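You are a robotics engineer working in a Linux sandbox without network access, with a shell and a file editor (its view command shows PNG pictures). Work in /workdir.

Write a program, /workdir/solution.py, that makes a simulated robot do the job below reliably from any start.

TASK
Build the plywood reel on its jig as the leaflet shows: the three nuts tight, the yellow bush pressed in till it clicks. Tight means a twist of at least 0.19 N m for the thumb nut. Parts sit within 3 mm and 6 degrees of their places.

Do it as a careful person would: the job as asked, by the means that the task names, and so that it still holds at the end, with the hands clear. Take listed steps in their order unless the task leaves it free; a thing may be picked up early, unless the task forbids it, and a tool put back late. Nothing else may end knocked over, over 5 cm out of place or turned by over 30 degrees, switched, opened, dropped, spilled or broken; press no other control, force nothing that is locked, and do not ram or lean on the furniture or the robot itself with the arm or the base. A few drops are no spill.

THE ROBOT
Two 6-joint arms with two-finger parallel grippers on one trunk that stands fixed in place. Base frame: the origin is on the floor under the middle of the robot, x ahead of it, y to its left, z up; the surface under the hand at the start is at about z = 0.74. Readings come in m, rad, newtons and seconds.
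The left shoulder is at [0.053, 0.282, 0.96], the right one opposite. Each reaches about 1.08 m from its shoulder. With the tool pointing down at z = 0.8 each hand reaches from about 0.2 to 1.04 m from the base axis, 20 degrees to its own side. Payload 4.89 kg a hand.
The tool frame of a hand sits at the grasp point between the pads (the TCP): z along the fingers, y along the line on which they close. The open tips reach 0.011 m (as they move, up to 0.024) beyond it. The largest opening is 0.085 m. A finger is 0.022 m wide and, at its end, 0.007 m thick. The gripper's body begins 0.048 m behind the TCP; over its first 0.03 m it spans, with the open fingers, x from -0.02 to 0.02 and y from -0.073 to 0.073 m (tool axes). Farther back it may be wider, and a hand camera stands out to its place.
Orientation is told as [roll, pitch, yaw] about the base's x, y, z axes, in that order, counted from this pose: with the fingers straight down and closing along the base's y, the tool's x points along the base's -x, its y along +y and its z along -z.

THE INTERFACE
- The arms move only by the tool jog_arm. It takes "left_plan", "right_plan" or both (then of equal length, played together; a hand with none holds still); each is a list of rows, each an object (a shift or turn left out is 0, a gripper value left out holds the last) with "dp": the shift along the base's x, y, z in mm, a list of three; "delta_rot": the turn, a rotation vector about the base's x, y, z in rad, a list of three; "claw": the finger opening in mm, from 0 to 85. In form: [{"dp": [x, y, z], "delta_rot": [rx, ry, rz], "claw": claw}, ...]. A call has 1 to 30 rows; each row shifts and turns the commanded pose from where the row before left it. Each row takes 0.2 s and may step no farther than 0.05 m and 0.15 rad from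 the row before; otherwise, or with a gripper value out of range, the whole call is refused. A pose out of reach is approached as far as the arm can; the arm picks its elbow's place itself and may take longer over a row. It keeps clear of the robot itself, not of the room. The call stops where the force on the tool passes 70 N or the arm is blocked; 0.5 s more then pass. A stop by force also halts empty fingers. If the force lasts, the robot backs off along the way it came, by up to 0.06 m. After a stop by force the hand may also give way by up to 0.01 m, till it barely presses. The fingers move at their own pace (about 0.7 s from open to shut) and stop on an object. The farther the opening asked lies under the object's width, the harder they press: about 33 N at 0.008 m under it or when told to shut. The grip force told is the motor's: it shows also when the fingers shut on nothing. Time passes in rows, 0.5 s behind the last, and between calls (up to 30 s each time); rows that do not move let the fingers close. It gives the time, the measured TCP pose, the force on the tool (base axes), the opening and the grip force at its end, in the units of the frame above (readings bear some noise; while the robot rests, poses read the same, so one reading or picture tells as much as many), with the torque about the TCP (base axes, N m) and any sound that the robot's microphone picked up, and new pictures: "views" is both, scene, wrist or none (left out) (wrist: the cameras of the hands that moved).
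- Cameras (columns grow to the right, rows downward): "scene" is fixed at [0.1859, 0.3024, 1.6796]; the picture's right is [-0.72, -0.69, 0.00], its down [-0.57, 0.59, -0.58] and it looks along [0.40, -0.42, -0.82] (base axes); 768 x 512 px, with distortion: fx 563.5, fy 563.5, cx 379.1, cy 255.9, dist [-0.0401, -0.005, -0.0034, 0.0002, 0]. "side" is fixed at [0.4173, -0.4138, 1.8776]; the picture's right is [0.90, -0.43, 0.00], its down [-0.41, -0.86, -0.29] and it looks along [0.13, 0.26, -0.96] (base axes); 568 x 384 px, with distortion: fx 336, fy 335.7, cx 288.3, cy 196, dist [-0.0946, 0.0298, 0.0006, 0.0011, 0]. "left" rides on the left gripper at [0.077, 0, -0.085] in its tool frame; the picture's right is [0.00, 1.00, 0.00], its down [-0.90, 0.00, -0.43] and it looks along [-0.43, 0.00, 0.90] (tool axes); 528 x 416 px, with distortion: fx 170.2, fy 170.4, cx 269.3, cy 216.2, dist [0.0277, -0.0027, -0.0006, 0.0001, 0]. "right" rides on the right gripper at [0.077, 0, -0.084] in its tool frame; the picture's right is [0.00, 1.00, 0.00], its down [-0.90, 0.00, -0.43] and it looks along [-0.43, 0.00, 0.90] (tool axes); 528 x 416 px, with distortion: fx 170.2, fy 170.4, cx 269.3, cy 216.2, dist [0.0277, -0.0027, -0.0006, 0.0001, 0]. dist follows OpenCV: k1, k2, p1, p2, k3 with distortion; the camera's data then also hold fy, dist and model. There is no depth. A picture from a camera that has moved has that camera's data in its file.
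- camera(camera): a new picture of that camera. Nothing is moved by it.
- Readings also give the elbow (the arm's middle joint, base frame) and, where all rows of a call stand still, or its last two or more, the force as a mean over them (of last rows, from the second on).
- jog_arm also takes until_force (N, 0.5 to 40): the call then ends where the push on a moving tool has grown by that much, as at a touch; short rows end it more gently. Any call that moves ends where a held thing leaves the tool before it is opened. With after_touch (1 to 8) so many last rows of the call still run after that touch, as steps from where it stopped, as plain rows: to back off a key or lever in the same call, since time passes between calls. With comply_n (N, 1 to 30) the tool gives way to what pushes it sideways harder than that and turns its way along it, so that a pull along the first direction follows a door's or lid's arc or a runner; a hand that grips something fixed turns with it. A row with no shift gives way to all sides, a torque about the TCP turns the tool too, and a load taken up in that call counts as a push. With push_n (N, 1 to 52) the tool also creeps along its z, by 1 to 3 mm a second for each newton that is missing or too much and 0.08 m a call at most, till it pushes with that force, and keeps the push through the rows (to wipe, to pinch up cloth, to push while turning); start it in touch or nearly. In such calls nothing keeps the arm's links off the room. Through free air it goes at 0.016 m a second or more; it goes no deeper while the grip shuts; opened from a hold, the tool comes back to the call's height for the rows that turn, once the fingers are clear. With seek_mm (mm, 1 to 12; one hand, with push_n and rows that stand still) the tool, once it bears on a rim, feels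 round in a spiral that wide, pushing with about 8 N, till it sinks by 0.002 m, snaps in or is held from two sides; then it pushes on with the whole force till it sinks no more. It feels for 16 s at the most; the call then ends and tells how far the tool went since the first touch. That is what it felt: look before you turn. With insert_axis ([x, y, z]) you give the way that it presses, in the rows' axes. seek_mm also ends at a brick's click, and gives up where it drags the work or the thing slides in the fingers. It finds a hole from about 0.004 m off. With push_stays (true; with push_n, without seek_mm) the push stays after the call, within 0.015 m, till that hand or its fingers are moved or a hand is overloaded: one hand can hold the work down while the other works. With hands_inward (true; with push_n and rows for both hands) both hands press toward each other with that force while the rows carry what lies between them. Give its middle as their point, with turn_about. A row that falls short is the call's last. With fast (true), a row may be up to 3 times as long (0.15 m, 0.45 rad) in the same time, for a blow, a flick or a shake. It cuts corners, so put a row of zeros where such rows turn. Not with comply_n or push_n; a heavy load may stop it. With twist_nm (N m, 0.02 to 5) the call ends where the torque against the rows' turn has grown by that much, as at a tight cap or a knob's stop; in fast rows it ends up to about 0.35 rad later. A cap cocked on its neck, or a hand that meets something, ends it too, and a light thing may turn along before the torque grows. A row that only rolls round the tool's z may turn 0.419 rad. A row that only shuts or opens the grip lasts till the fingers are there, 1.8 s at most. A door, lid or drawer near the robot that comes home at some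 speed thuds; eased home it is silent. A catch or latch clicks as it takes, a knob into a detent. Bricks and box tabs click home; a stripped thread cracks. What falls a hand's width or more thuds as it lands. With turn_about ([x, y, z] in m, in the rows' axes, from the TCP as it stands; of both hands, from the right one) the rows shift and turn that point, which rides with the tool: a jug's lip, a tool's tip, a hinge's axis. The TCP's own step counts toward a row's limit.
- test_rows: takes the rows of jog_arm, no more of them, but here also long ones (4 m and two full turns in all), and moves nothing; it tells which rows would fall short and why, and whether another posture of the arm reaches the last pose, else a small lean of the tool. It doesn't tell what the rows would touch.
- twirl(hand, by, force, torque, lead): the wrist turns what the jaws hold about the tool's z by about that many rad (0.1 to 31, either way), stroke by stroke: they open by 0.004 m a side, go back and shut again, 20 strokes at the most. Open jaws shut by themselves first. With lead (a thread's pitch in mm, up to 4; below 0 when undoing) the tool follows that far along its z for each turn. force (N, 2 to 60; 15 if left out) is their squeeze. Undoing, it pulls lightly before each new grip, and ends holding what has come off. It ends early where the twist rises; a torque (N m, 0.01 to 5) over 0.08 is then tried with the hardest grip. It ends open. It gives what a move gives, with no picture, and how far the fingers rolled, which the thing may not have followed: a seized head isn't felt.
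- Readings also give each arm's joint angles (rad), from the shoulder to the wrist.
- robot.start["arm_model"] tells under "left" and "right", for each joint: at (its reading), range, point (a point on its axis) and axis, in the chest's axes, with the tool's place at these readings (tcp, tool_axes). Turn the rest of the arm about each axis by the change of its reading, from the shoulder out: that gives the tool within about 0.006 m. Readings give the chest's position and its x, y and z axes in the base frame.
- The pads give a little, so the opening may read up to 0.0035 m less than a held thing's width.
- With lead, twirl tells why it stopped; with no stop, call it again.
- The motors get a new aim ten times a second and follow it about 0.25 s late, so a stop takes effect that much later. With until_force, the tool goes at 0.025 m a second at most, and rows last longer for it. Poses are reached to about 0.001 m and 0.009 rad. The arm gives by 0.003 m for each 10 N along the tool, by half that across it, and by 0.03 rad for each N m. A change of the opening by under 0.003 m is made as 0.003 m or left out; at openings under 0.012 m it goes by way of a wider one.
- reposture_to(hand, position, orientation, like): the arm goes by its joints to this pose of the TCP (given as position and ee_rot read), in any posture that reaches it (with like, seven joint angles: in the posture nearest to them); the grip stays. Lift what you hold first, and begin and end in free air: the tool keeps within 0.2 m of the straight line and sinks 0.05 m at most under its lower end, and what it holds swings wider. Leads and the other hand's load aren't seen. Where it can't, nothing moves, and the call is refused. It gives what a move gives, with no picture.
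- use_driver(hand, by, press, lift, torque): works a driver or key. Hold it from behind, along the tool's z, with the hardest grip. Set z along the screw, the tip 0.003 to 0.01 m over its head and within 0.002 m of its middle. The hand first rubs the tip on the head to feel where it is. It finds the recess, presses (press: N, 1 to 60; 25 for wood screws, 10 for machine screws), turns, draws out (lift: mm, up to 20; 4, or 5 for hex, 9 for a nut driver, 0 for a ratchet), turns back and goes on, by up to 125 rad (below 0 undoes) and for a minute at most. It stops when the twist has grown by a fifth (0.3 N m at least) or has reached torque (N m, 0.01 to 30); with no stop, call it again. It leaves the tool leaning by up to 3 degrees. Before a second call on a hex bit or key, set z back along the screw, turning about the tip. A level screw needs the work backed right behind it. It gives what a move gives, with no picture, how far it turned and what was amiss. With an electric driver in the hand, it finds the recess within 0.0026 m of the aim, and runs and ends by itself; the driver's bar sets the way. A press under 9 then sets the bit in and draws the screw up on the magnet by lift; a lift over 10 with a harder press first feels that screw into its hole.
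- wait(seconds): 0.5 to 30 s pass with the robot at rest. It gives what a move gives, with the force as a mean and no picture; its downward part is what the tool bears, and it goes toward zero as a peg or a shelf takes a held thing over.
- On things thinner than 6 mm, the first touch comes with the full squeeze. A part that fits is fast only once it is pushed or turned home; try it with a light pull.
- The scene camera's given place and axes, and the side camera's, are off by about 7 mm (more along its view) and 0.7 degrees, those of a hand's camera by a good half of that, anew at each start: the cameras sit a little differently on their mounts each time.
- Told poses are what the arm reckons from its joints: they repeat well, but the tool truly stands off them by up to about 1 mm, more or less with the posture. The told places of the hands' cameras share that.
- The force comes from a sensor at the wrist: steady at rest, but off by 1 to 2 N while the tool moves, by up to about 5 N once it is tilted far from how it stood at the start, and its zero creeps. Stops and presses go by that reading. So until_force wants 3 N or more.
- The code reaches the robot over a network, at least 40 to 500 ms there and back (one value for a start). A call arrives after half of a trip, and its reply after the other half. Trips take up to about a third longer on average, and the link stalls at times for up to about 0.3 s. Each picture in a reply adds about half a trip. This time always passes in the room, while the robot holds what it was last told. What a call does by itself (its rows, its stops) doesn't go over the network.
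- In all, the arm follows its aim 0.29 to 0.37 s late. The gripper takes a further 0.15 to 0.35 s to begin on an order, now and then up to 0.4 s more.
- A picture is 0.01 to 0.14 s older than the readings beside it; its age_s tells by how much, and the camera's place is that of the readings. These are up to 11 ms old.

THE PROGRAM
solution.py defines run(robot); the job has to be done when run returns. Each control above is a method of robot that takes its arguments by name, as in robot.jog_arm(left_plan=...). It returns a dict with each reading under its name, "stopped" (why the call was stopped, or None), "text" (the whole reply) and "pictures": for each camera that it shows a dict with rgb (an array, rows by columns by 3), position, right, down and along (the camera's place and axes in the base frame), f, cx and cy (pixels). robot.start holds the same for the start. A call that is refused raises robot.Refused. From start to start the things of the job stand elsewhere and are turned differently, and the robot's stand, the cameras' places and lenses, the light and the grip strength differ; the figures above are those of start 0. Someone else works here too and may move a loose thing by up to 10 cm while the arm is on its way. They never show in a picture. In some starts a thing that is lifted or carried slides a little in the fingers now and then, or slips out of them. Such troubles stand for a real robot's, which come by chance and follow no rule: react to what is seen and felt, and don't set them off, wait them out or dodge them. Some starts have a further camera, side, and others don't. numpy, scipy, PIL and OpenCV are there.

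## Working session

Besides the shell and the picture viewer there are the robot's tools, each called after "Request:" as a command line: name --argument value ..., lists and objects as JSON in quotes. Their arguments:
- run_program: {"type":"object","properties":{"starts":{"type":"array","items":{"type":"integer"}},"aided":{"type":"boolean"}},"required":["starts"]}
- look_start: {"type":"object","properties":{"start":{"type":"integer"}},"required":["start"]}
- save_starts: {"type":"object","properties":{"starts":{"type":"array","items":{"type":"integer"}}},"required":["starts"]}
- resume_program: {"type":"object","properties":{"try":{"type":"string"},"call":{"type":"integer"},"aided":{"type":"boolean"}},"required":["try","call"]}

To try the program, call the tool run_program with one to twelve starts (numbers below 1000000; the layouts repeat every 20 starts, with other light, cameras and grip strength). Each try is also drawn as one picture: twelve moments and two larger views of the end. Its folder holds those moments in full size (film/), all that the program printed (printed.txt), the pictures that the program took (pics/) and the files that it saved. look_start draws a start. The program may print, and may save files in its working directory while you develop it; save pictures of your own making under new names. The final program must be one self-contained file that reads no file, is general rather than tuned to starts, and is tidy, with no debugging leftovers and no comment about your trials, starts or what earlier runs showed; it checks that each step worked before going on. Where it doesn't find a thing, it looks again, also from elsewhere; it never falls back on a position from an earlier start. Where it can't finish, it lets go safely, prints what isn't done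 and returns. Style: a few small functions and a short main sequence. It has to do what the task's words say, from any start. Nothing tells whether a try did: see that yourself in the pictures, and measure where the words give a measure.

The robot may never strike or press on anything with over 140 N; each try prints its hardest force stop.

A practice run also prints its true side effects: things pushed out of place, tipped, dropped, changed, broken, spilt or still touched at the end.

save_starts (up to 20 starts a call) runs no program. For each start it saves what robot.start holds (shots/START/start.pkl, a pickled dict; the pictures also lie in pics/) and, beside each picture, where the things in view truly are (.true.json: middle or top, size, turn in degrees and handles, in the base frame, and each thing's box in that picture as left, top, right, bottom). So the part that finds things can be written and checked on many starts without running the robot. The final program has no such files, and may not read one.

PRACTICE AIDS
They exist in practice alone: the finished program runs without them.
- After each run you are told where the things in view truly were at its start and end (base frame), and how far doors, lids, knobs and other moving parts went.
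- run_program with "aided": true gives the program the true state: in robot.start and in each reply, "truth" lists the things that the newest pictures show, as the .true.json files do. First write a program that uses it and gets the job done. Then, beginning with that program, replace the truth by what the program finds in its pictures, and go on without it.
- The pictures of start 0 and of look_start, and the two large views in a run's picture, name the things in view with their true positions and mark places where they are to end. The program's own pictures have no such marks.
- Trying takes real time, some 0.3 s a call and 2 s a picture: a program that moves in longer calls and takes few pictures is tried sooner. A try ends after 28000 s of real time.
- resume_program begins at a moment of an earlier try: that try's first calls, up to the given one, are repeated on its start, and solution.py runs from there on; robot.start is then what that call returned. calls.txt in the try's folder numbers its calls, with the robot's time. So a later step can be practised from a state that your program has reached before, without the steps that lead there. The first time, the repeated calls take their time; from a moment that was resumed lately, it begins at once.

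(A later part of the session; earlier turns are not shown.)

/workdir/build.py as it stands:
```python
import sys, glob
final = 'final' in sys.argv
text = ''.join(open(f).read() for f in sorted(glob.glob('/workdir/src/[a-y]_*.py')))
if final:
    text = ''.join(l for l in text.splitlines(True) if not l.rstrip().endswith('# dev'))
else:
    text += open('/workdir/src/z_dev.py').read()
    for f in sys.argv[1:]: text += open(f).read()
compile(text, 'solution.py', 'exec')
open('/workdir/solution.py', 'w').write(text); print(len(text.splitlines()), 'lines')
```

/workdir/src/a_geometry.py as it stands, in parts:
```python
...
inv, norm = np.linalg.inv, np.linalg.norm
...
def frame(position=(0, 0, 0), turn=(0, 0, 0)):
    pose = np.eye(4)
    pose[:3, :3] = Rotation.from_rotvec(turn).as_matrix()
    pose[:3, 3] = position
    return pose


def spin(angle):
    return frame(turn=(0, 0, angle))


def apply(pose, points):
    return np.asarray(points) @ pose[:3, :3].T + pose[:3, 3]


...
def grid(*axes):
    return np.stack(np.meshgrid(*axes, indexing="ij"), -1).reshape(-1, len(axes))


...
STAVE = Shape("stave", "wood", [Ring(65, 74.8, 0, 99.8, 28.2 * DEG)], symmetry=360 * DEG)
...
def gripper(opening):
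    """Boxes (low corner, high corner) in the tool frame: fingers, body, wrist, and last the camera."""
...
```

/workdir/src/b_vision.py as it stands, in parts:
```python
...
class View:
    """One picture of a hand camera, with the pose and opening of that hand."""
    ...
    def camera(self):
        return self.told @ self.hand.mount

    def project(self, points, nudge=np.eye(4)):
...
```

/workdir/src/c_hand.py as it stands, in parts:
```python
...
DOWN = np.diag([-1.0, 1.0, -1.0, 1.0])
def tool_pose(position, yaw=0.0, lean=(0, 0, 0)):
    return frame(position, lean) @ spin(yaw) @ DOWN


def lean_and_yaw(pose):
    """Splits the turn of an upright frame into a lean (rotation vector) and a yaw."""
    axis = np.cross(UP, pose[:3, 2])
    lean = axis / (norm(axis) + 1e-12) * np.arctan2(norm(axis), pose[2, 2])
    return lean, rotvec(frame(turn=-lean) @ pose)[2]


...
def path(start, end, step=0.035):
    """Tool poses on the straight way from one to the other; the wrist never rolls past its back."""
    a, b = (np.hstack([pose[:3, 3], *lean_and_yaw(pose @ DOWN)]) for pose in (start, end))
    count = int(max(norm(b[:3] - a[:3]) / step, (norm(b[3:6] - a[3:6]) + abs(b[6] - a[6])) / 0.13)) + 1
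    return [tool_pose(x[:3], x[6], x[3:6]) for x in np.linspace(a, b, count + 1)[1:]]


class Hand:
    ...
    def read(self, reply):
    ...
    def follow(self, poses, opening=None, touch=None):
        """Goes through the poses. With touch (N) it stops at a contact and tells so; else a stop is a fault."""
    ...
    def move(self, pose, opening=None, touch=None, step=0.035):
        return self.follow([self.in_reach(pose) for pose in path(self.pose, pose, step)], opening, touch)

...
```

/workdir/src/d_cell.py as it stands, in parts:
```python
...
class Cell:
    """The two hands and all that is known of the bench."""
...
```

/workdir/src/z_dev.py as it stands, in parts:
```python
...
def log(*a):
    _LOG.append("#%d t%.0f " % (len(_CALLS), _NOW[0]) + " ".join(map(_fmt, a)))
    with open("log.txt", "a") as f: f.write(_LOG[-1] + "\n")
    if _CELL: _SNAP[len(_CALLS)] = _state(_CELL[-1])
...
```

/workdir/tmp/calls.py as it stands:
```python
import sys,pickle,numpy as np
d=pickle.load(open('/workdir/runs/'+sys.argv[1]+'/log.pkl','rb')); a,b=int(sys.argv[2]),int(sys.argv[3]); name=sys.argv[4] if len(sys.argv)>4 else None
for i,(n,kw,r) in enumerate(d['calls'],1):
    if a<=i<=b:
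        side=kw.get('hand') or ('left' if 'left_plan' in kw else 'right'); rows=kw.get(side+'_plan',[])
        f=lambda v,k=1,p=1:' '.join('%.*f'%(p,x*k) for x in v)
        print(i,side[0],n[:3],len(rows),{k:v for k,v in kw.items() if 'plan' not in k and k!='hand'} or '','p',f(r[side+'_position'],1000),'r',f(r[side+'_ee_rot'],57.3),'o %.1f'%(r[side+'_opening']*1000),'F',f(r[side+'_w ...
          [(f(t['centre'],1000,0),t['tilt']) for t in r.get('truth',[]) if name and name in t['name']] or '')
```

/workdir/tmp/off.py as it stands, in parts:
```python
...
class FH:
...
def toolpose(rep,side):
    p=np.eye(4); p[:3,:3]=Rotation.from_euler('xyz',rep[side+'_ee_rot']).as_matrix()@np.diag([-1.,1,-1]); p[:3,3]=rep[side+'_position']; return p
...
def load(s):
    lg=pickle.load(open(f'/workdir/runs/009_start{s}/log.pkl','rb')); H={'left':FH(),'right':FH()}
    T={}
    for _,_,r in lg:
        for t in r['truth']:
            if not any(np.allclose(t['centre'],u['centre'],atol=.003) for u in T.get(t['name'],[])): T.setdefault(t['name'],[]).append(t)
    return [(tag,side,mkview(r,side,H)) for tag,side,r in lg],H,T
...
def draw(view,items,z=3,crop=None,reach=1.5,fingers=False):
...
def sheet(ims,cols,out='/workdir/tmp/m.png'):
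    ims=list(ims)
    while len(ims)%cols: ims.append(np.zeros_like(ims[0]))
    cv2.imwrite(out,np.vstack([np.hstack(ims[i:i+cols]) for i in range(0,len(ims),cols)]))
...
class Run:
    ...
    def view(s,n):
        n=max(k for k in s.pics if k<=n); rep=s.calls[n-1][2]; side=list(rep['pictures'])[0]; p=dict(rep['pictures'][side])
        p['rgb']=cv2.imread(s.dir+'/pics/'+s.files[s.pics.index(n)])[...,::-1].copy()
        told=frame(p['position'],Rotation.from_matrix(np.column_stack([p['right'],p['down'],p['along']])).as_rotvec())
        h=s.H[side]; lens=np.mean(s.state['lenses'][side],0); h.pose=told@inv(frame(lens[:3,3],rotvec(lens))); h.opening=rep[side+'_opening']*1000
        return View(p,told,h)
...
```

View /workdir/tmp/m.png

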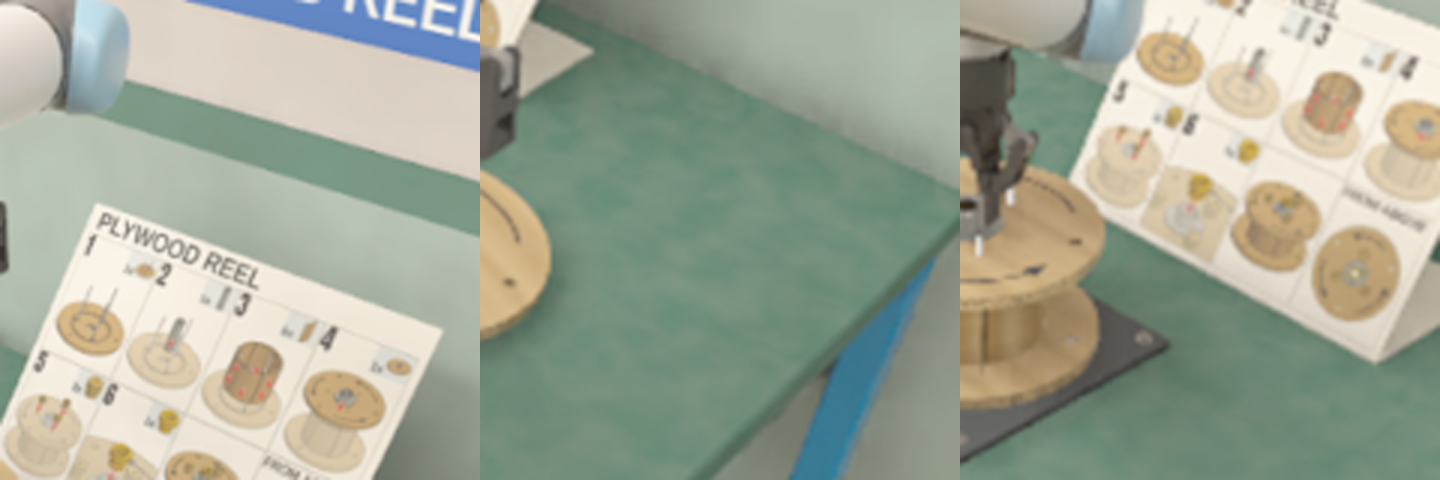

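```bash
cd /workdir && cat > tmp/t_grip.py <<'EOF'
def _dev(robot):
    cell = Cell(robot); hand = cell.hands[0]
    other = cell.hands[1]; other.move(other.home)
    out = []
    hand.move(tool_pose((0.5, 0.1, 1.15)))
    p = robot.start["pictures"]["scene"]; along = np.array(p["along"]); right = np.array(p["right"]); down = np.array(p["down"])
    pos = np.array(p["position"]) + 0.62 * along
    z = down * 0.95 + 0.31 * along; z /= norm(z); y = np.cross(z, right)
    for turn in (1, -1):
        R = np.column_stack([turn * right, turn * y, z]); t = np.eye(4); t[:3, :3] = R; t[:3, 3] = pos + 0.08 * z
        if abs(lean_and_yaw(t @ DOWN)[1]) < 1.7:
            for k in (t, t @ spin(np.pi / 2)):
                hand.follow(path(hand.pose, k), 38)
                rep = robot.camera(camera="scene"); out.append((hand.pose, hand.opening, rep["pictures"]["scene"]))
    pickle.dump(out, open("grip.pkl", "wb"))
EOF
python3 build.py tmp/t_grip.py
```

```text
1029 lines
```

Request:
run_program --starts '[0]' --aided true

```text
start 0: the program ran to its end; ended at 12 s after 6 calls; force stops 0; side effects: none; picture: runs/014_start0/film.png
truly, at the start (base frame, m): barrel stave middle [0.623, 0.195, 0.796], turned 0.0 degrees; barrel stave middle [0.623, 0.095, 0.796], turned 0.0 degrees; barrel stave middle [0.685, 0.195, 0.796], turned 0.0 degrees; barrel stave middle [0.685, 0.095, 0.796], turned 0.0 degrees; barrel stave middle [0.747, 0.195, 0.796], turned 0.0 degrees; barrel stave middle [0.747, 0.095, 0.796], turned 0.0 degrees; arbor tube middle [0.518, 0.24, 0.79], turned 137.0 degrees; upper reel flange middle [0.763, -0.527, 0.759], turned -179.0 degrees; thumb nut middle [0.562, -0.368, 0.75], turned 157.0 degrees; thumb nut middle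 [0.633, -0.359, 0.75], turned -23.0 degrees; thumb nut middle [0.502, -0.405, 0.75], turned -139.0 degrees; arbor bush middle [0.525, 0.066, 0.752], turned -97.0 degrees; lower reel flange middle [0.675, -0.15, 0.818], turned -90.0 degrees
truly, at the end (base frame, m): barrel stave middle [0.623, 0.195, 0.796], turned 0.0 degrees; barrel stave middle [0.623, 0.095, 0.796], turned 0.0 degrees; barrel stave middle [0.685, 0.195, 0.796], turned 0.0 degrees; barrel stave middle [0.685, 0.095, 0.796], turned 0.0 degrees; barrel stave middle [0.747, 0.195, 0.796], turned 0.0 degrees; barrel stave middle [0.747, 0.095, 0.796], turned 0.0 degrees; arbor tube middle [0.518, 0.24, 0.79], turned 137.0 degrees; upper reel flange middle [0.763, -0.527, 0.759], turned -179.0 degrees; thumb nut middle [0.562, -0.368, 0.75], turned 157.0 degrees; thumb nut middle [0.633, -0.359, 0.75], turned -23.0 degrees; thumb nut middle [0.502, -0.405, 0.75], turned -139.0 degrees; arbor bush middle [0.525, 0.066, 0.752], turned -97.0 degrees
retries 0 real 7 s
```

```bash
cd /workdir && cat > tmp/g.py <<'EOF'
exec(open('tmp/off.py').read())
ims=[]
for pose,o,p in pickle.load(open('runs/014_start0/grip.pkl','rb')):
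    h=FH(); h.pose=pose; h.opening=o
    v=View(p,frame(p['position'],Rotation.from_matrix(np.column_stack([p['right'],p['down'],p['along']])).as_rotvec()),h)
    z=3; im=cv2.resize((255*(p['rgb'][...,::-1]/255.)**.55).astype(np.uint8),None,fx=z,fy=z,interpolation=cv2.INTER_CUBIC)
    for b in gripper(o):
        px=v.project(apply(pose,grid(*b.T))); cv2.polylines(im,[cv2.convexHull(((px+.5)*z).astype(np.int32))],True,(0,0,255),1)
    c=(v.project(apply(pose,[[0,0,-.08]]))[0]*z); ims.append(cv2.getRectSubPix(im,(750,800),tuple(map(float,c))))
sheet(ims,2)
EOF
python3 tmp/g.py
```

```text
(no output)
```

View /workdir/tmp/m.png

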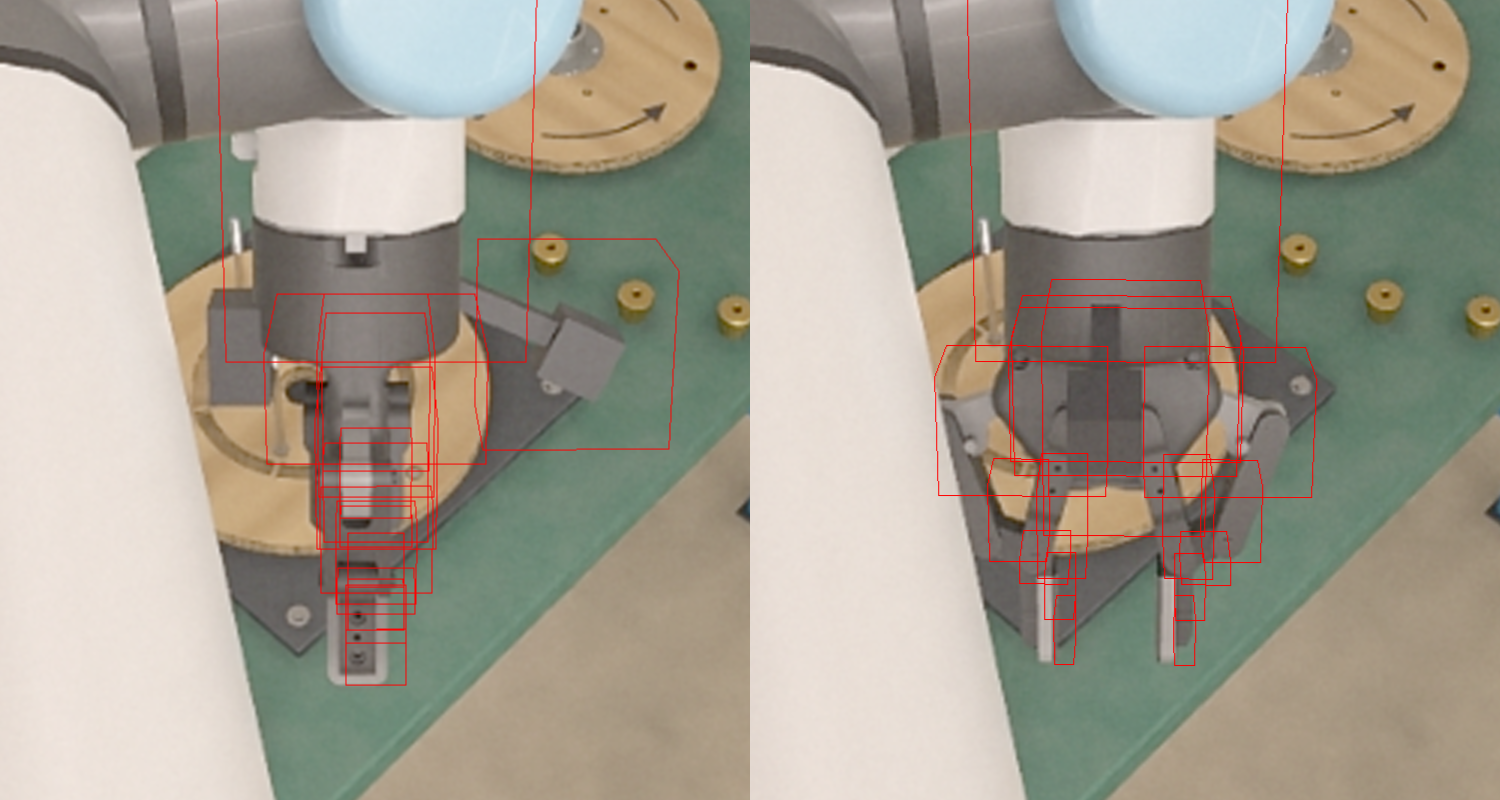

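```bash
cd /workdir
python3 - <<'EOF'
import pickle
d=pickle.load(open('runs/013_start70/log.pkl','rb'))
for i,(n,kw,r) in enumerate(d['calls'],1):
    if i>=296 and 'left_plan' not in kw and i<=329: print(i,n,len(kw.get('right_plan',[])),r['right_position'],r['right_ee_rot'],r['right_joint angles'][0],r['right_joint angles'][6],r['stopped'] and r['stopped'][:30])
print([l for l in d['calls'][328][2]['text'].splitlines() if not l.startswith(('left_','right_','chest'))])
EOF
python3 tmp/calls.py 013_start60 334 343 nut | cut -c1-250; grep "twirled" runs/013_start6[89]/log.txt | cut -c1-200 | sed 's/the twist at the wrist rose to the torque asked for/TW/; s/runs.013_//; s/<[^>]*|/</'
```

```text
296 jog_arm 1 [0.6969, -0.0971, 0.9279] [0.016, 0.003, 2.363] 0.284 -2.08 None
297 jog_arm 1 [0.697, -0.0972, 0.9376] [0.016, 0.003, 2.363] 0.284 -2.08 None
298 jog_arm 19 [0.697, -0.0001, 0.938] [-0.002, 0.001, -0.002] 0.407 0.408 None
299 jog_arm 1 [0.697, -0.0003, 0.9378] [0.0, 0.001, 0.0] 0.405 0.405 None
300 jog_arm 2 [0.6971, -0.0002, 0.9027] [0.0, 0.003, 0.0] 0.407 0.405 None
301 twirl 0 [0.6966, -0.0017, 0.9004] [-0.005, -0.008, -2.269] 0.405 2.674 None
302 twirl 0 [0.697, -0.0019, 0.8981] [-0.012, 0.004, -2.269] 0.4 2.669 None
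303 twirl 0 [0.697, -0.0015, 0.8969] [0.001, 0.005, 0.227] 0.403 0.176 the twist at the wrist rose to
304 jog_arm 2 [0.697, -0.0015, 0.8969] [0.001, 0.005, 0.227] 0.403 0.176 None
305 jog_arm 24 [0.6971, -0.0015, 0.8971] [0.002, 0.005, 0.052] 0.403 0.351 None
306 jog_arm 1 [0.6971, -0.0017, 0.9271] [0.002, 0.005, 0.052] 0.403 0.351 None
307 jog_arm 1 [0.6971, -0.0016, 0.9271] [0.002, 0.005, 0.052] 0.403 0.351 None
308 jog_arm 1 [0.6968, -0.0016, 0.9353] [0.002, 0.005, 0.052] 0.403 0.351 None
309 jog_arm 3 [0.781, -0.0493, 0.9353] [0.0, 0.002, 0.0] 0.309 0.309 None
310 jog_arm 1 [0.7807, -0.0485, 0.935] [0.0, 0.002, -0.002] 0.311 0.311 None
311 jog_arm 1 [0.7805, -0.0485, 0.9003] [-0.002, 0.003, -0.002] 0.311 0.311 None
312 twirl 0 [0.7793, -0.0489, 0.8975] [-0.002, -0.01, -2.271] 0.311 2.581 None
313 twirl 0 [0.7799, -0.0489, 0.8954] [-0.016, -0.002, -2.276] 0.305 2.581 None
314 twirl 0 [0.779, -0.0494, 0.8952] [0.007, 0.01, 0.803] 0.309 -0.492 the twist at the wrist rose to
315 jog_arm 2 [0.779, -0.0494, 0.8952] [0.007, 0.01, 0.803] 0.309 -0.492 None
316 jog_arm 24 [0.779, -0.0495, 0.8953] [0.007, 0.01, 1.288] 0.311 -0.977 None
317 jog_arm 1 [0.7788, -0.0499, 0.9248] [0.007, 0.01, 1.286] 0.311 -0.976 None
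318 jog_arm 1 [0.7788, -0.0498, 0.9248] [0.007, 0.01, 1.286] 0.311 -0.976 None
319 jog_arm 1 [0.7789, -0.0497, 0.9322] [0.007, 0.01, 1.286] 0.311 -0.976 None
320 jog_arm 10 [0.697, -0.0978, 0.931] [0.0, 0.002, 0.004] 0.279 0.276 None
321 jog_arm 1 [0.697, -0.0978, 0.9311] [0.0, 0.0, 0.004] 0.279 0.276 None
322 jog_arm 1 [0.6969, -0.0956, 0.8957] [0.0, 0.002, 0.004] 0.283 0.279 None
323 twirl 0 [0.697, -0.0965, 0.8955] [0.0, 0.002, 2.644] 0.281 -2.363 the twist at the wrist rose to
324 jog_arm 2 [0.697, -0.0965, 0.8955] [0.0, 0.002, 2.644] 0.281 -2.363 None
325 jog_arm 24 [0.6965, -0.0948, 0.8955] [0.0, 0.002, -2.939] 0.284 -3.06 None
326 jog_arm 1 [0.6964, -0.0962, 0.9258] [0.0, 0.002, -2.941] 0.283 -3.06 None
327 jog_arm 1 [0.6964, -0.0961, 0.9256] [0.0, 0.002, -2.941] 0.283 -3.06 None
328 jog_arm 4 [0.6961, -0.0953, 1.0601] [0.0, 0.002, -2.941] 0.283 -3.06 None
329 jog_arm 23 [0.6961, -0.0961, 1.0602] [0.0, 0.002, -2.941] 0.283 -3.061 None
['time: 1181.2', 'right hand out of reach, approached as far as the arm can: row 1 (row 1: joint 6 at its end (1 is at the shoulder); short by 0.022 m and 0.122 rad)', "right joints allow a turn about the tool's z of: [6.109, 0.0]"]
334 r jog 1 {'views': 'wrist'} p 645.4 -100.6 929.7 r -0.1 0.2 -167.7 o 37.7 F 0.0 0.6 0.1   [('647 -103 878', 0), ('729 -150 878', 0), ('647 -198 884', 0)]
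335 r jog 1  p 645.7 -100.6 938.9 r -0.1 0.2 -167.7 o 37.7 F -0.4 -0.1 0.3   [('647 -103 878', 0), ('729 -150 878', 0), ('647 -198 884', 0)]
336 r jog 23  p 645.7 -100.6 939.0 r -0.1 0.2 -167.7 o 37.7 F 0.0 0.3 -0.1   [('647 -103 878', 0), ('729 -150 878', 0), ('647 -198 884', 0)]
337 r jog 1 {'views': 'wrist'} p 645.7 -100.6 938.9 r -0.1 0.2 -167.7 o 37.7 F 0.1 0.4 0.0   [('647 -103 878', 0), ('729 -150 878', 0), ('647 -198 884', 0)]
338 r jog 23 {'until_force': 8} p 645.4 -99.2 939.0 r 0.3 0.5 -167.7 o 37.7 F 0.0 0.2 0.9   [('647 -103 878', 0), ('729 -150 878', 0), ('647 -198 884', 0)]
339 r twi 0 {'by': 31, 'force': 15, 'torque': 0.3, 'lead': 1.0} p 645.5 -99.2 939.0 r 0.6 0.1 -167.6 o 0.0 F -0.6 0.1 0.6  the jaws are shut, and hold nothing [('647 -103 878', 0), ('729 -150 878', 0), ('647 -198 884', 0)]
340 r jog 2  p 645.5 -99.2 939.0 r 0.6 0.1 -167.6 o 38.0 F -0.2 0.1 1.0   [('647 -103 878', 0), ('729 -150 878', 0), ('647 -198 884', 0)]
341 r jog 24  p 644.8 -98.9 938.8 r 0.6 0.1 -167.1 o 38.0 F -0.6 0.7 0.7   [('647 -103 878', 0), ('729 -150 878', 0), ('647 -198 884', 0)]
342 r jog 1  p 644.7 -98.7 969.2 r 0.6 0.1 -167.1 o 38.0 F 0.1 -0.2 0.8   [('647 -103 878', 0), ('729 -150 878', 0), ('647 -198 884', 0)]
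343 r jog 1 {'views': 'wrist'} p 644.9 -98.7 969.1 r 0.6 0.1 -167.1 o 38.0 F -0.1 0.4 0.5   [('647 -103 878', 0), ('729 -150 878', 0), ('647 -198 884', 0)]
start68/log.txt:#286 t562 twirled None <168.6 60.6 0.2> None (fingers rolled: 18.151 strokes: 7)
start68/log.txt:#287 t626 twirled None <-163.7 -74.8 1.0> None (fingers rolled: 15.533 strokes: 6)
start68/log.txt:#288 t672 twirled TW <96.3 -151.8 -0.5> None (fingers rolled: 4.538 strokes: 5)
start68/log.txt:#297 t753 twirled None <163.2 75.6 1.6> None (fingers rolled: 17.977 strokes: 7)
start68/log.txt:#298 t815 twirled None <163.3 75.5 0.8> None (fingers rolled: 15.708 strokes: 6)
start68/log.txt:#299 t860 twirled TW <-127.6 126.3 0.1> None (fingers rolled: 4.084 strokes: 5)
start68/log.txt:#308 t943 twirled None <-162.8 -75.0 0.8> None (fingers rolled: 17.977 strokes: 7)
start68/log.txt:#309 t1006 twirled None <-163.3 -75.2 0.2> None (fingers rolled: 15.708 strokes: 6)
start68/log.txt:#310 t1041 twirled TW <-71.1 165.1 0.5> None (fingers rolled: 4.171 strokes: 4)
start68/log.txt:#319 t1086 twirled TW <-3.2 -179.9 -0.2> None (fingers rolled: 2.461 strokes: 4)
start68/log.txt:#328 t1115 twirled TW <-42.1 -174.7 -0.1> None (fingers rolled: 0.244 strokes: 2)
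start68/log.txt:#337 t1192 twirled TW <45.9 173.9 -0.1> None (fingers rolled: 6.632 strokes: 8)
start69/log.txt:#302 t728 twirled None <168.7 61.9 -0.5> None (fingers rolled: 18.151 strokes: 7)
start69/log.txt:#303 t792 twirled None <-168.3 -62.1 0.3> None (fingers rolled: 15.708 strokes: 6)
start69/log.txt:#304 t829 twirled TW <31.1 -176.7 -0.5> None (fingers rolled: 3.944 strokes: 4)
start69/log.txt:#313 t912 twirled None <162.8 76.6 -1.6> None (fingers rolled: 17.977 strokes: 7)
start69/log.txt:#314 t977 twirled None <-162.3 -76.7 -0.1> None (fingers rolled: 15.708 strokes: 6)
start69/log.txt:#315 t1014 twirled TW <12.5 -179.0 -0.6> None (fingers rolled: 4.555 strokes: 4)
start69/log.txt:#324 t1098 twirled None <-169.3 -60.9 0.9> None (fingers rolled: 18.151 strokes: 7)
start69/log.txt:#325 t1163 twirled None <169.2 60.8 -0.2> None (fingers rolled: 15.708 strokes: 6)
start69/log.txt:#326 t1200 twirled TW <-63.7 168.3 -0.3> None (fingers rolled: 3.944 strokes: 4)
start69/log.txt:#335 t1234 twirled TW <36.8 -176.0 0.1> None (fingers rolled: 0.454 strokes: 2)
start69/log.txt:#344 t1264 twirled TW <-13.8 -179.4 -0.0> None (fingers rolled: 0.0 strokes: 2)
start69/log.txt:#353 t1293 twirled TW <7.4 179.8 0.2> None (fingers rolled: 0.0 strokes: 2)
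```

```bash
cd /workdir && python3 - <<'EOF'
import pickle,numpy as np
for run in '013_start68','013_start69','013_start60':
  d=pickle.load(open(f'runs/{run}/log.pkl','rb')); print(run)
  for i,(n,kw,r) in enumerate(d['calls'],1):
    if n=='twirl':
        s=kw['hand']; p=np.array(r[s+'_position'][:2]); g=lambda r:[(t['yaw'],t['foot_top_z'][0]) for t in r['truth'] if 'nut' in t['name'] and np.hypot(*(t['centre'][:2]-p))<.01]
        print(i,g(d['calls'][i-2][2]),'->',g(r),r.get('fingers rolled'),r[s+'_position'][2],r[s+'_moment'],(r['stopped'] or '')[:9],r.get('heard'))
print([k for k in r if k[:4] not in('left','righ')])
EOF
```

```text
013_start68
286 [(29.0, 0.874)] -> [(69.0, 0.871)] 18.151 0.8999 [-0.11, -0.03, 0.01]  None
287 [(69.0, 0.871)] -> [(-100.0, 0.869)] 15.533 0.8975 [-0.08, -0.08, -0.01]  None
288 [(-100.0, 0.869)] -> [(-9.0, 0.868)] 4.538 0.8965 [-0.14, -0.09, -0.02] the twist None
297 [(-131.0, 0.874)] -> [(-81.0, 0.871)] 17.977 0.8994 [-0.1, -0.08, -0.02]  None
298 [(-81.0, 0.871)] -> [(105.0, 0.869)] 15.708 0.8964 [-0.13, -0.02, 0.01]  None
299 [(105.0, 0.869)] -> [(-118.0, 0.868)] 4.084 0.8964 [-0.07, -0.1, -0.01] the twist None
308 [(128.0, 0.874)] -> [(174.0, 0.871)] 17.977 0.9004 [-0.16, -0.12, -0.01]  None
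309 [(174.0, 0.871)] -> [(-8.0, 0.869)] 15.708 0.8974 [-0.16, -0.15, 0.0]  None
310 [(-8.0, 0.869)] -> [(125.0, 0.868)] 4.171 0.897 [-0.15, -0.12, 0.0] the twist None
319 [(-9.0, 0.868)] -> [(-9.0, 0.868)] 2.461 0.8958 [-0.12, -0.12, -0.01] the twist None
328 [(-118.0, 0.868)] -> [(-130.0, 0.868)] 0.244 0.8969 [-0.09, -0.2, 0.01] the twist None
337 [(125.0, 0.868)] -> [(122.0, 0.868)] 6.632 0.8956 [-0.08, -0.12, 0.01] the twist None
013_start69
302 [(-4.0, 0.874)] -> [(37.0, 0.871)] 18.151 0.9012 [0.07, -0.07, 0.0]  None
303 [(37.0, 0.871)] -> [(-143.0, 0.869)] 15.708 0.898 [0.1, -0.11, 0.0]  None
304 [(-143.0, 0.869)] -> [(-44.0, 0.868)] 3.944 0.8969 [0.16, -0.15, 0.01] the twist None
313 [(-105.0, 0.874)] -> [(-54.0, 0.871)] 17.977 0.9004 [0.14, -0.16, 0.03]  None
314 [(-54.0, 0.871)] -> [(126.0, 0.869)] 15.708 0.8972 [0.11, 0.03, 0.0]  None
315 [(126.0, 0.869)] -> [(-158.0, 0.868)] 4.555 0.8971 [0.13, -0.05, 0.0] the twist None
324 [(113.0, 0.874)] -> [(154.0, 0.871)] 18.151 0.8982 [0.14, -0.08, 0.03]  None
325 [(154.0, 0.871)] -> [(-25.0, 0.869)] 15.708 0.8974 [0.09, -0.11, 0.01]  None
326 [(-25.0, 0.869)] -> [(101.0, 0.868)] 3.944 0.8968 [0.14, -0.09, 0.0] the twist None
335 [(-44.0, 0.868)] -> [(-64.0, 0.868)] 0.454 0.8969 [0.08, -0.09, 0.01] the twist None
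344 [(-157.0, 0.868)] -> [(-157.0, 0.868)] 0.0 0.8969 [0.12, -0.04, 0.01] the twist None
353 [(101.0, 0.868)] -> [(99.0, 0.868)] 0.0 0.8972 [0.06, -0.04, 0.01] the twist None
013_start60
317 [(-24.0, 0.874)] -> [(16.0, 0.871)] 18.151 0.9012 [-0.07, -0.1, 0.0]  None
318 [(16.0, 0.871)] -> [(-164.0, 0.869)] 15.708 0.8997 [-0.11, -0.04, 0.0]  None
319 [(-164.0, 0.869)] -> [(-32.0, 0.868)] 3.927 0.8992 [-0.03, -0.02, -0.02] the twist None
328 [(159.0, 0.874)] -> [(-150.0, 0.871)] 17.977 0.902 [-0.04, 0.01, -0.01]  None
329 [(-150.0, 0.871)] -> [(32.0, 0.869)] 15.708 0.9003 [-0.07, -0.03, 0.01]  None
330 [(32.0, 0.869)] -> [(123.0, 0.868)] 7.348 0.8998 [-0.01, -0.06, 0.0] the twist None
339 [(123.0, 0.868)] -> [(123.0, 0.868)] 0.0 0.939 [0.0, -0.09, -0.02] the jaws  None
['stopped', 'text', 'time', 'chest position', 'chest axes', 'truth', 'pictures']
```

```bash
cd /workdir && for s in 60 63 64 66 68 69 70 71 72 73; do echo "== $s $(grep calibrated runs/013_start$s/log.txt | sed 's/.*calibrated \(.\)[a-z]* <[^>]*> /\1/' | tr '\n' ' ')"; grep -A9 "in hand upper" runs/013_start$s/log.txt | grep "in hand upper\|lowered\|sought\|confirm upper" | head -4 | cut -d' ' -f3- | cut -c1-130; done; python3 tmp/calls.py 013_start71 212 214 stave | cut -c100-; python3 tmp/calls.py 013_start71 229 229 stave | cut -c80-
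```

```text
== 60 r<675.5 -149.9 750.0|0.0 -0.0 0.1> 0.92 l<674.7 -150.3 750.0|0.0 -0.0 -0.1> 0.93 
in hand upper flange <0.3 0.1 -0.2|0.0 0.5 0.0> 0.72 <0.4 0.2 -0.2|0.1 0.4 0.1> 0.73
lowered True 6.43 (-0.30 0.40 -1.20)
sought  it sank and bears again, or is held fro -0.46 <1.1 -1.3 -0.5|-0.5 -0.2 -0.3>
confirm upper flange <1.3 -0.7 0.2|0.0 -0.3 -0.2> 0.72
== 63 r<625.6 -0.7 750.0|-0.0 -0.0 -0.1> 0.93 l<625.5 -0.4 750.0|-0.0 -0.0 0.0> 0.92 
in hand upper flange <0.0 -0.1 -0.2|-0.1 0.3 0.3> 0.74 <0.1 -0.1 -0.2|-0.2 0.3 0.2> 0.75
lowered False 0.19 (-0.70 -0.50 -2.10)
confirm upper flange <-0.2 -0.3 0.1|-0.0 -0.4 -0.1> 0.76
== 64 r<675.5 -0.0 750.0|-0.0 -0.0 -0.0> 0.93 l<674.8 -0.3 750.0|0.0 -0.0 0.0> 0.93 
in hand upper flange <0.3 0.7 -0.2|-0.0 0.1 -0.0> 0.75 <0.4 0.9 -0.2|0.1 0.0 0.2> 0.76
lowered False 0.41 (0.90 -0.30 -4.00)
confirm upper flange <0.0 0.0 0.1|-0.1 -0.5 -0.0> 0.77
== 66 r<675.4 -51.0 750.0|-0.0 -0.0 -0.1> 0.94 l<674.5 -51.0 750.0|-0.0 -0.0 -0.0> 0.91 
in hand upper flange <-0.1 -0.1 -0.1|-0.1 0.2 -0.1> 0.74 <-0.1 -0.1 -0.0|-0.2 0.2 -0.1> 0.75
lowered False 0.52 (-0.70 -0.70 -2.90)
confirm upper flange <0.2 0.4 -0.0|-0.0 -0.5 -0.3> 0.75
== 68 r<724.3 -50.2 750.0|-0.0 0.0 -0.0> 0.93 l<724.8 -50.2 750.0|0.0 0.0 0.0> 0.94 
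in hand upper flange <-0.3 0.2 -0.1|-0.2 -0.1 0.0> 0.76 <-0.4 0.2 -0.1|-0.2 -0.0 0.0> 0.77
lowered True 5.74 (0.00 1.40 -3.20)
sought  it sank and bears again, or is held fro -0.16 <0.2 0.9 -0.2|0.6 -0.4 0.1>
confirm upper flange <-0.1 0.6 0.1|-0.1 -0.3 -0.1> 0.75
== 69 r<674.5 -149.5 750.0|-0.0 -0.0 -0.0> 0.95 l<674.6 -150.1 750.0|0.0 -0.0 -0.0> 0.93 
in hand upper flange <0.5 0.8 -0.1|-0.0 -0.1 0.3> 0.75 <0.5 1.1 -0.1|0.0 -0.1 0.3> 0.76
lowered False 0.36 (-0.60 -0.80 -2.50)
confirm upper flange <-0.5 0.8 0.4|0.2 -0.3 0.0> 0.82
== 70 r<725.8 -48.9 750.0|-0.0 -0.0 0.0> 0.93 l<725.2 -49.8 750.0|0.0 -0.0 -0.0> 0.93 
in hand upper flange <-0.1 1.0 0.2|-0.1 0.2 -0.3> 0.70 <0.3 1.3 0.3|-0.0 0.0 -0.2> 0.73
lowered True 4.87 (-0.50 1.30 -3.70)
sought  it sank and bears again, or is held fro -0.53 <-0.2 -0.8 -0.5|0.2 0.2 0.8>
confirm upper flange <-0.1 0.2 -0.1|-0.2 -0.2 0.0> 0.81
== 71 r<624.9 -150.1 750.0|-0.0 -0.0 -0.1> 0.94 l<624.3 -150.9 750.0|0.0 -0.0 -0.1> 0.94 
in hand upper flange <0.6 0.4 -0.1|-0.2 -0.3 -0.3> 0.74 <0.7 0.4 -0.1|-0.2 -0.3 -0.3> 0.75
lowered True 5.92 (-0.90 0.10 -1.10)
sought  3.94 <-1.2 2.5 3.9|1.2 0.1 -1.7>
in hand upper flange <0.1 0.2 0.8|-0.1 -0.3 -0.5> 0.26 <-1.4 0.2 8.7|-0.1 -1.9 -0.7> 0.37
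== 72 r<624.9 -50.7 750.0|-0.0 -0.0 -0.1> 0.91 l<625.3 -48.5 750.0|0.0 -0.0 0.2> 0.92 
in hand upper flange <-0.1 -0.1 -0.2|-0.0 -0.4 0.1> 0.78 <-0.0 -0.1 -0.2|-0.0 -0.4 0.1> 0.78
lowered True 36.32 (-1.10 -0.40 -2.50)
sought  it sank and bears again, or is held fro -0.08 <-0.2 -1.9 -0.1|-0.7 0.1 -0.8>
confirm upper flange <-0.5 -1.8 0.2|0.0 -0.5 -0.4> 0.76
== 73 r<625.0 -51.1 750.0|-0.0 -0.0 -0.0> 0.93 l<624.9 -51.0 750.0|-0.0 -0.0 -0.0> 0.91 
in hand upper flange <0.0 -0.2 -0.1|0.1 -0.4 -0.2> 0.78 <-0.1 -0.3 -0.1|0.0 -0.3 -0.2> 0.77
lowered False 0.28 (0.30 0.80 -2.10)
confirm upper flange <-0.1 -0.3 0.1|-0.1 -0.4 -0.2> 0.75
625 -216 806', 0), ('568 -184 806', 0), ('682 -183 806', 0), ('567 -117 806', 0), ('681 -117 806', 0)]
4 -84 806', 0), ('625 -216 806', 0), ('568 -184 806', 0), ('682 -183 806', 0), ('567 -117 806', 0), ('681 -117 806', 0)]
 in row 2 (right hand): the force on t [('624 -84 806', 0), ('625 -216 806', 0), ('568 -184 806', 0), ('682 -183 806', 0), ('567 -118 806', 0), ('681 -117 806', 0)]
4 -84 806', 0), ('625 -217 806', 0), ('567 -183 806', 0), ('681 -183 806', 0), ('567 -117 806', 0), ('681 -117 806', 0)]
```

```bash
cd /workdir && cat runs/013_start*/log.txt | grep "base \|lowered\|sought\|in hand" | python3 -c "
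import sys,re,collections,numpy as np
cur=None; D=collections.defaultdict(lambda: collections.defaultdict(list))
for l in sys.stdin:
    n=[float(x) for x in re.findall(r'-?\d+\.\d+',l)]
    if 'in hand' in l:
        cur=l.split('in hand ')[1].split(' <')[0]; D[cur]['q'].append(n[6]); D[cur]['d'].append(n[:3])
        if n[13]>n[6]+.1: print('slid',l.strip())
    elif 'base' in l: D[cur]['base'].append(n[:2]+[n[6]])
    elif 'lowered' in l: D[cur]['low'].append(n[0])
    else: D[cur]['seek'].append(n[0])
np.set_printoptions(precision=2,suppress=True,linewidth=160)
for k,d in D.items():
    print(k,len(d['q']),'q',np.percentile(d['q'],[0,10,50]),'d',np.mean(d['d'],0),np.std(d['d'],0),'base',np.mean(d['base'],0),np.std(d['base'],0),'stops',[x for x in d['low'] if x>2],'seek',d['seek'])
"
```

```text
slid #153 t316 in hand stave <0.8 -0.1 0.0|-0.1 -0.6 0.0> 0.18 <-6.2 -0.7 7.3|-0.4 0.4 0.1> 0.53
slid #63 t176 in hand tube <0.1 0.6 -0.2|0.1 -0.6 -0.0> 0.58 <0.7 1.4 -1.1|0.5 -0.7 0.0> 0.74
slid #129 t319 in hand stave <-0.6 0.2 -0.3|0.0 0.4 -0.0> 0.26 <0.2 0.5 -3.0|-0.5 -0.2 0.7> 0.43
slid #138 t346 in hand stave <0.3 0.5 0.5|-0.0 -0.3 0.4> 0.61 <-1.0 0.9 2.8|0.2 -0.5 0.1> 0.78
slid #289 t640 in hand nut <0.0 0.4 -0.0|0.0 -0.1 0.0> 0.55 <1.6 1.2 -2.1|0.1 -0.2 -0.0> 0.72
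slid #243 t492 in hand nut <0.1 0.6 0.1|0.0 -0.1 0.0> 0.59 <1.9 1.1 -2.1|0.1 -0.2 0.0> 0.71Traceback (most recent call last):
  File "<string>", line 7, in <module>
    cur=l.split('in hand ')[1].split(' <')[0]; D[cur]['q'].append(n[6]); D[cur]['d'].append(n[:3])
        ~~~~~~~~~~~~~~~~~~~^^^
IndexError: list index out of range
```

```bash
cd /workdir && grep -n "in hand stave.* 0\.18 \|in hand stave.* 0\.26 \|in hand stave <0.3 0.5 0.5|-0.0 -0.3 0.4>\|in hand tube <0.1 0.6 -0.2" runs/013_start*/log.txt | cut -c1-60; cat > tmp/slides.py <<'EOF'
# true in-hand offsets from aided logs: at grip and at the in-hand look
exec(open('tmp/off.py').read())
import re
for dirn in sorted(glob.glob('runs/'+sys.argv[1]+'*')):
    d=pickle.load(open(dirn+'/log.pkl','rb')); C=d['calls']; L=open(dirn+'/log.txt').read().splitlines(); out=[]
    for k,l in enumerate(L):
        m=re.match(r'#(\d+) t\d+ gripped (.*?) (left|right)',l)
        if not m: continue
        n,name,side=int(m[1]),m[2],m[3]; nx=[x for x in L[k+1:k+2] if 'in hand' in x]
        if not nx: continue
        n2=int(nx[0].split()[0][1:]); res=[]
        for q in n,n2:
            r=C[q-1][2]; T=toolpose(r,side); c=[t for t in r['truth'] if name.split()[0] in t['name']]
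            if not c: break
            t=min(c,key=lambda t:norm(t['centre']-T[:3,3])); res.append((apply(inv(T),t['centre'])*1000,t['tilt'],np.degrees(np.arccos(-T[2,2]))))
        if len(res)==2 and (norm(res[1][0]-res[0][0])>2 or abs(res[1][1]-res[1][2])>1.6): print(dirn[-7:],n2,name,res[1][0]-res[0][0],'tilt',res[1][1],'tool %.1f'%res[1][2],nx[0].split('in hand')[1])
EOF
python3 tmp/slides.py 013
```

```text
runs/013_start66/log.txt:56:#153 t316 in hand stave <0.8 -0.
runs/013_start69/log.txt:14:#63 t176 in hand tube <0.1 0.6 -
runs/013_start69/log.txt:44:#129 t319 in hand stave <-0.6 0.
runs/013_start69/log.txt:50:#138 t346 in hand stave <0.3 0.5
```

```bash
cd /workdir && sed -n 53,66p runs/013_start66/log.txt | cut -c1-150; python3 tmp/calls.py 013_start66 149 153 stave | cut -c1-230; sed -n 41,50p runs/013_start69/log.txt | cut -c1-150; cat > tmp/v.py <<'EOF'
exec(open('tmp/off.py').read())
ims=[]
for run,ns in (('013_start66',(148,153)),('013_start69',(124,129)),('013_start69',(133,138))):
    R=Run(run); S=pickle.load(open(R.dir+'/log.pkl','rb'))['snaps']
    for n in ns:
        v=R.view(n); st=S[n]
        pose=min([p for nm,p,s in st['parts'] if nm=='stave'],key=lambda p:norm(apply(p,STAVE.middle)-v.tool[:3,3]))
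        ims.append(cv2.resize(draw(v,[(STAVE,pose)],z=3)[330:1080,420:1170],(500,500),interpolation=cv2.INTER_AREA))
sheet(ims[0::2]+ims[1::2],3)
EOF
python3 tmp/v.py
```

```text
#145 t299 confirm stave <1.0 -0.5 0.5|0.0 0.1 0.7> 0.86
#148 t304 confirm stave <0.3 -0.3 0.9|-0.0 0.1 -0.0> 0.75
#149 t306 gripped stave left 11.20 <-0.3 0.0 0.9|0.2 0.4 -0.3>
#153 t316 in hand stave <0.8 -0.1 0.0|-0.1 -0.6 0.0> 0.18 <-6.2 -0.7 7.3|-0.4 0.4 0.1> 0.53
#153 t316 base <0.1 0.9 0.0|0.0 -0.0 0.0> 0.52
#156 t320 align [0.1 0.7]
#158 t322 align [-0.4 -0.1]
#159 t324 lowered False -0.36 (0.30 1.20 -0.60)
#162 t328 confirm stave <0.1 -0.4 -0.5|0.3 -0.1 -0.0> 0.63
#166 t334 confirm stave <0.7 0.0 -0.0|-0.1 -0.2 0.2> 0.79
#169 t339 confirm stave <0.0 0.7 1.3|0.0 0.1 -0.2> 0.77
#170 t341 gripped stave left 11.20 <0.0 -0.2 1.1|0.1 -0.2 -0.4>
#174 t349 in hand stave <0.1 0.0 0.2|0.0 0.0 0.1> 0.76 <0.1 0.0 0.3|0.1 0.1 0.3> 0.76
#174 t349 base <0.2 0.5 -0.0|0.0 -0.0 0.0> 0.40
149 l jog 2  p 689.3 294.4 833.8 r -0.4 0.3 90.4 o 11.2 F 0.4 0.7 0.6   [('623 295 796', 0), ('675 -115 806', 0), ('686 295 796', 0), ('732 -82 806', 0), ('747 295 796', 0), ('732 -17 806', 0)]
150 l jog 5  p 688.8 294.4 984.4 r -0.4 0.2 90.4 o 11.2 F 0.5 0.3 -1.3   [('623 295 796', 0), ('675 -115 806', 0), ('685 295 946', 0), ('732 -82 806', 0), ('747 295 796', 0), ('732 -17 806', 0)]
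151 l jog 21  p 600.7 -93.9 984.7 r -0.2 -0.4 -60.1 o 11.2 F 0.8 0.4 -0.9   [('623 295 796', 0), ('675 -115 806', 0), ('605 -94 946', 0), ('732 -82 806', 0), ('747 295 796', 0), ('732 -17 806', 0)]
152 l jog 5  p 601.6 -93.2 864.0 r 0.1 0.0 -60.1 o 11.2 F 0.7 0.2 0.0   [('623 295 796', 0), ('675 -115 806', 0), ('606 -93 825', 0), ('732 -82 806', 0), ('747 295 796', 0), ('732 -17 806', 0)]
153 l jog 1 {'views': 'wrist'} p 601.5 -93.2 863.9 r 0.1 0.1 -60.1 o 11.2 F 0.5 -0.2 -0.1   [('623 295 796', 0), ('675 -115 806', 0), ('606 -93 825', 0), ('732 -82 806', 0), ('747 295 796', 0), ('732 -17 806', 0)]
#121 t304 confirm stave <0.8 0.5 0.6|-0.0 0.1 -0.0> 0.81
#124 t310 confirm stave <0.0 0.1 0.6|-0.1 0.3 0.1> 0.79
#125 t312 gripped stave right 11.20 <-0.0 -0.7 0.3|-0.4 -0.3 -0.1>
#129 t319 in hand stave <-0.6 0.2 -0.3|0.0 0.4 -0.0> 0.26 <0.2 0.5 -3.0|-0.5 -0.2 0.7> 0.43
#129 t319 base <-0.3 1.0 0.0|-0.0 0.0 0.1> 0.63
#132 t322 align [-0.9 0.5]
#134 t325 align [0.1 0.3]
#135 t327 lowered True 3.00 (-0.50 -0.40 1.00)
#136 t344 sought  2.87 <0.2 -1.0 2.0|-0.3 -0.8 0.9>
#138 t346 in hand stave <0.3 0.5 0.5|-0.0 -0.3 0.4> 0.61 <-1.0 0.9 2.8|0.2 -0.5 0.1> 0.78Traceback (most recent call last):
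  File "/workdir/tmp/v.py", line 6, in <module>
    v=R.view(n); st=S[n]
                    ~^^^
KeyError: 133
```

View /workdir/tmp/m.png

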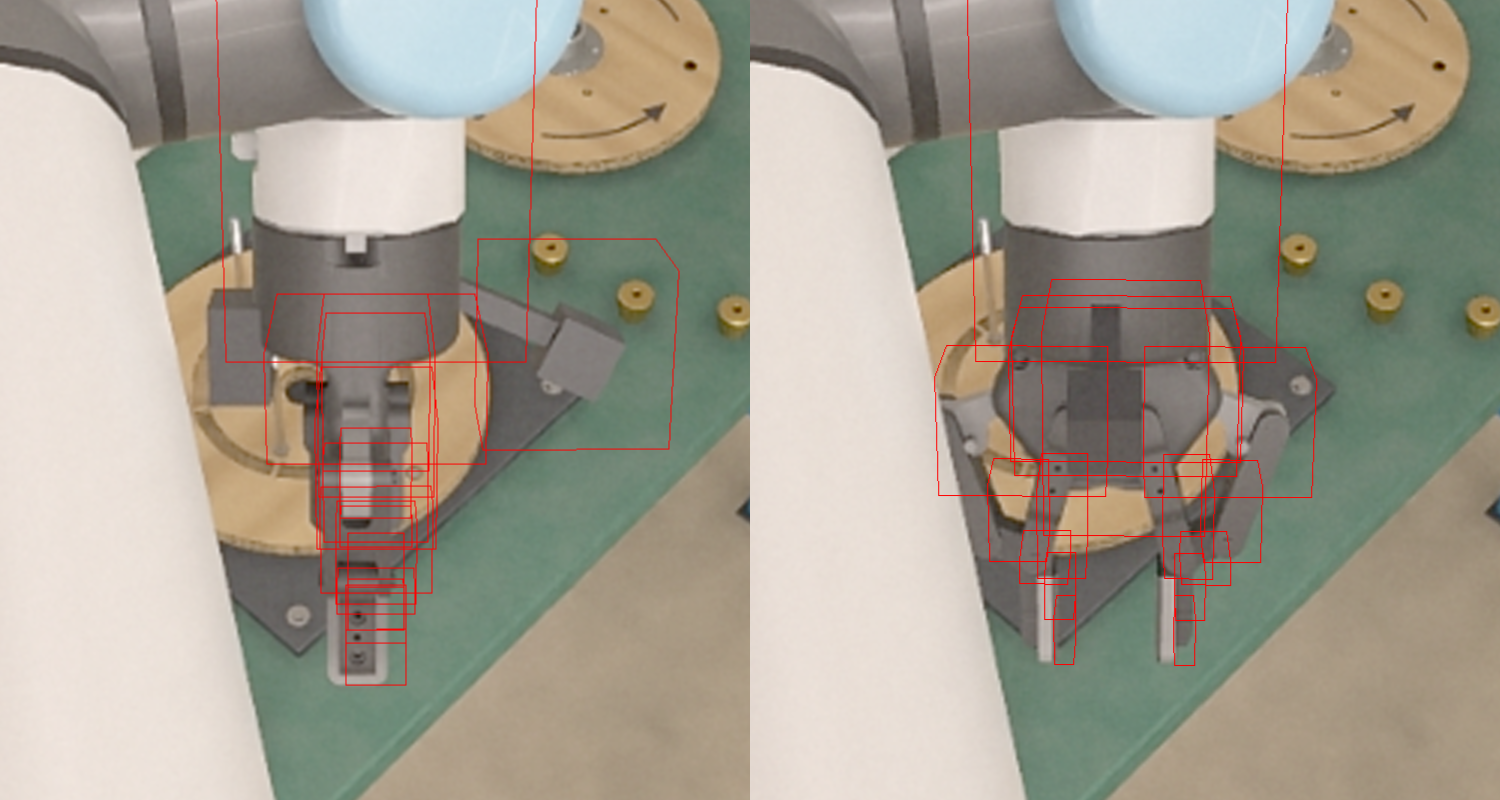

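```bash
cd /workdir && sed -i 's/st=S\[n\]/st=S[max(k for k in S if k<=n)]/; s/(133,138)/(134,138)/' tmp/v.py && python3 tmp/v.py; python3 tmp/calls.py 013_start66 154 162 stave | cut -c1-70,120-165
```

```text
154 l jog 1  p 598.8 -87.4 866.1 r -0.3 -0.3 -60.1 o 11.2 F 0.0 -0.2 0603 -88 827', 0), ('732 -82 806', 0), ('747 29
155 l jog 1  p 612.3 -78.9 860.7 r -0.3 -0.3 -59.6 o 11.2 F 0.5 0.1 -0616 -79 822', 0), ('732 -82 806', 0), ('747 29
156 l jog 1 {'views': 'wrist'} p 612.4 -78.9 861.0 r -0.3 -0.3 -59.6 o -115 806', 0), ('616 -79 822', 0), ('732 -82 
157 l jog 1  p 611.9 -79.8 860.6 r -0.3 -0.3 -60.1 o 11.2 F 0.4 0.5 -1616 -80 822', 0), ('732 -82 806', 0), ('747 29
158 l jog 1 {'views': 'wrist'} p 611.8 -79.8 860.7 r -0.3 -0.3 -60.1 o -115 806', 0), ('616 -80 822', 0), ('732 -82 
159 l jog 1 {'until_force': 6} p 612.0 -80.1 851.0 r -0.2 -0.3 -60.1 o -115 806', 0), ('616 -80 812', 0), ('732 -82 
160 l jog 2  p 611.9 -80.1 851.0 r -0.2 -0.3 -60.1 o 22.8 F 0.4 1.1 -0617 -83 806', 0), ('732 -82 806', 0), ('747 29
161 l jog 2  p 612.9 -79.3 902.1 r -0.2 -0.3 -60.1 o 22.8 F 0.1 0.8 -0618 -83 806', 0), ('732 -82 806', 0), ('747 29
162 l jog 1 {'views': 'wrist'} p 612.4 -79.4 901.6 r -0.3 -0.3 -60.1 o -115 806', 0), ('618 -83 806', 0), ('732 -82 
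```

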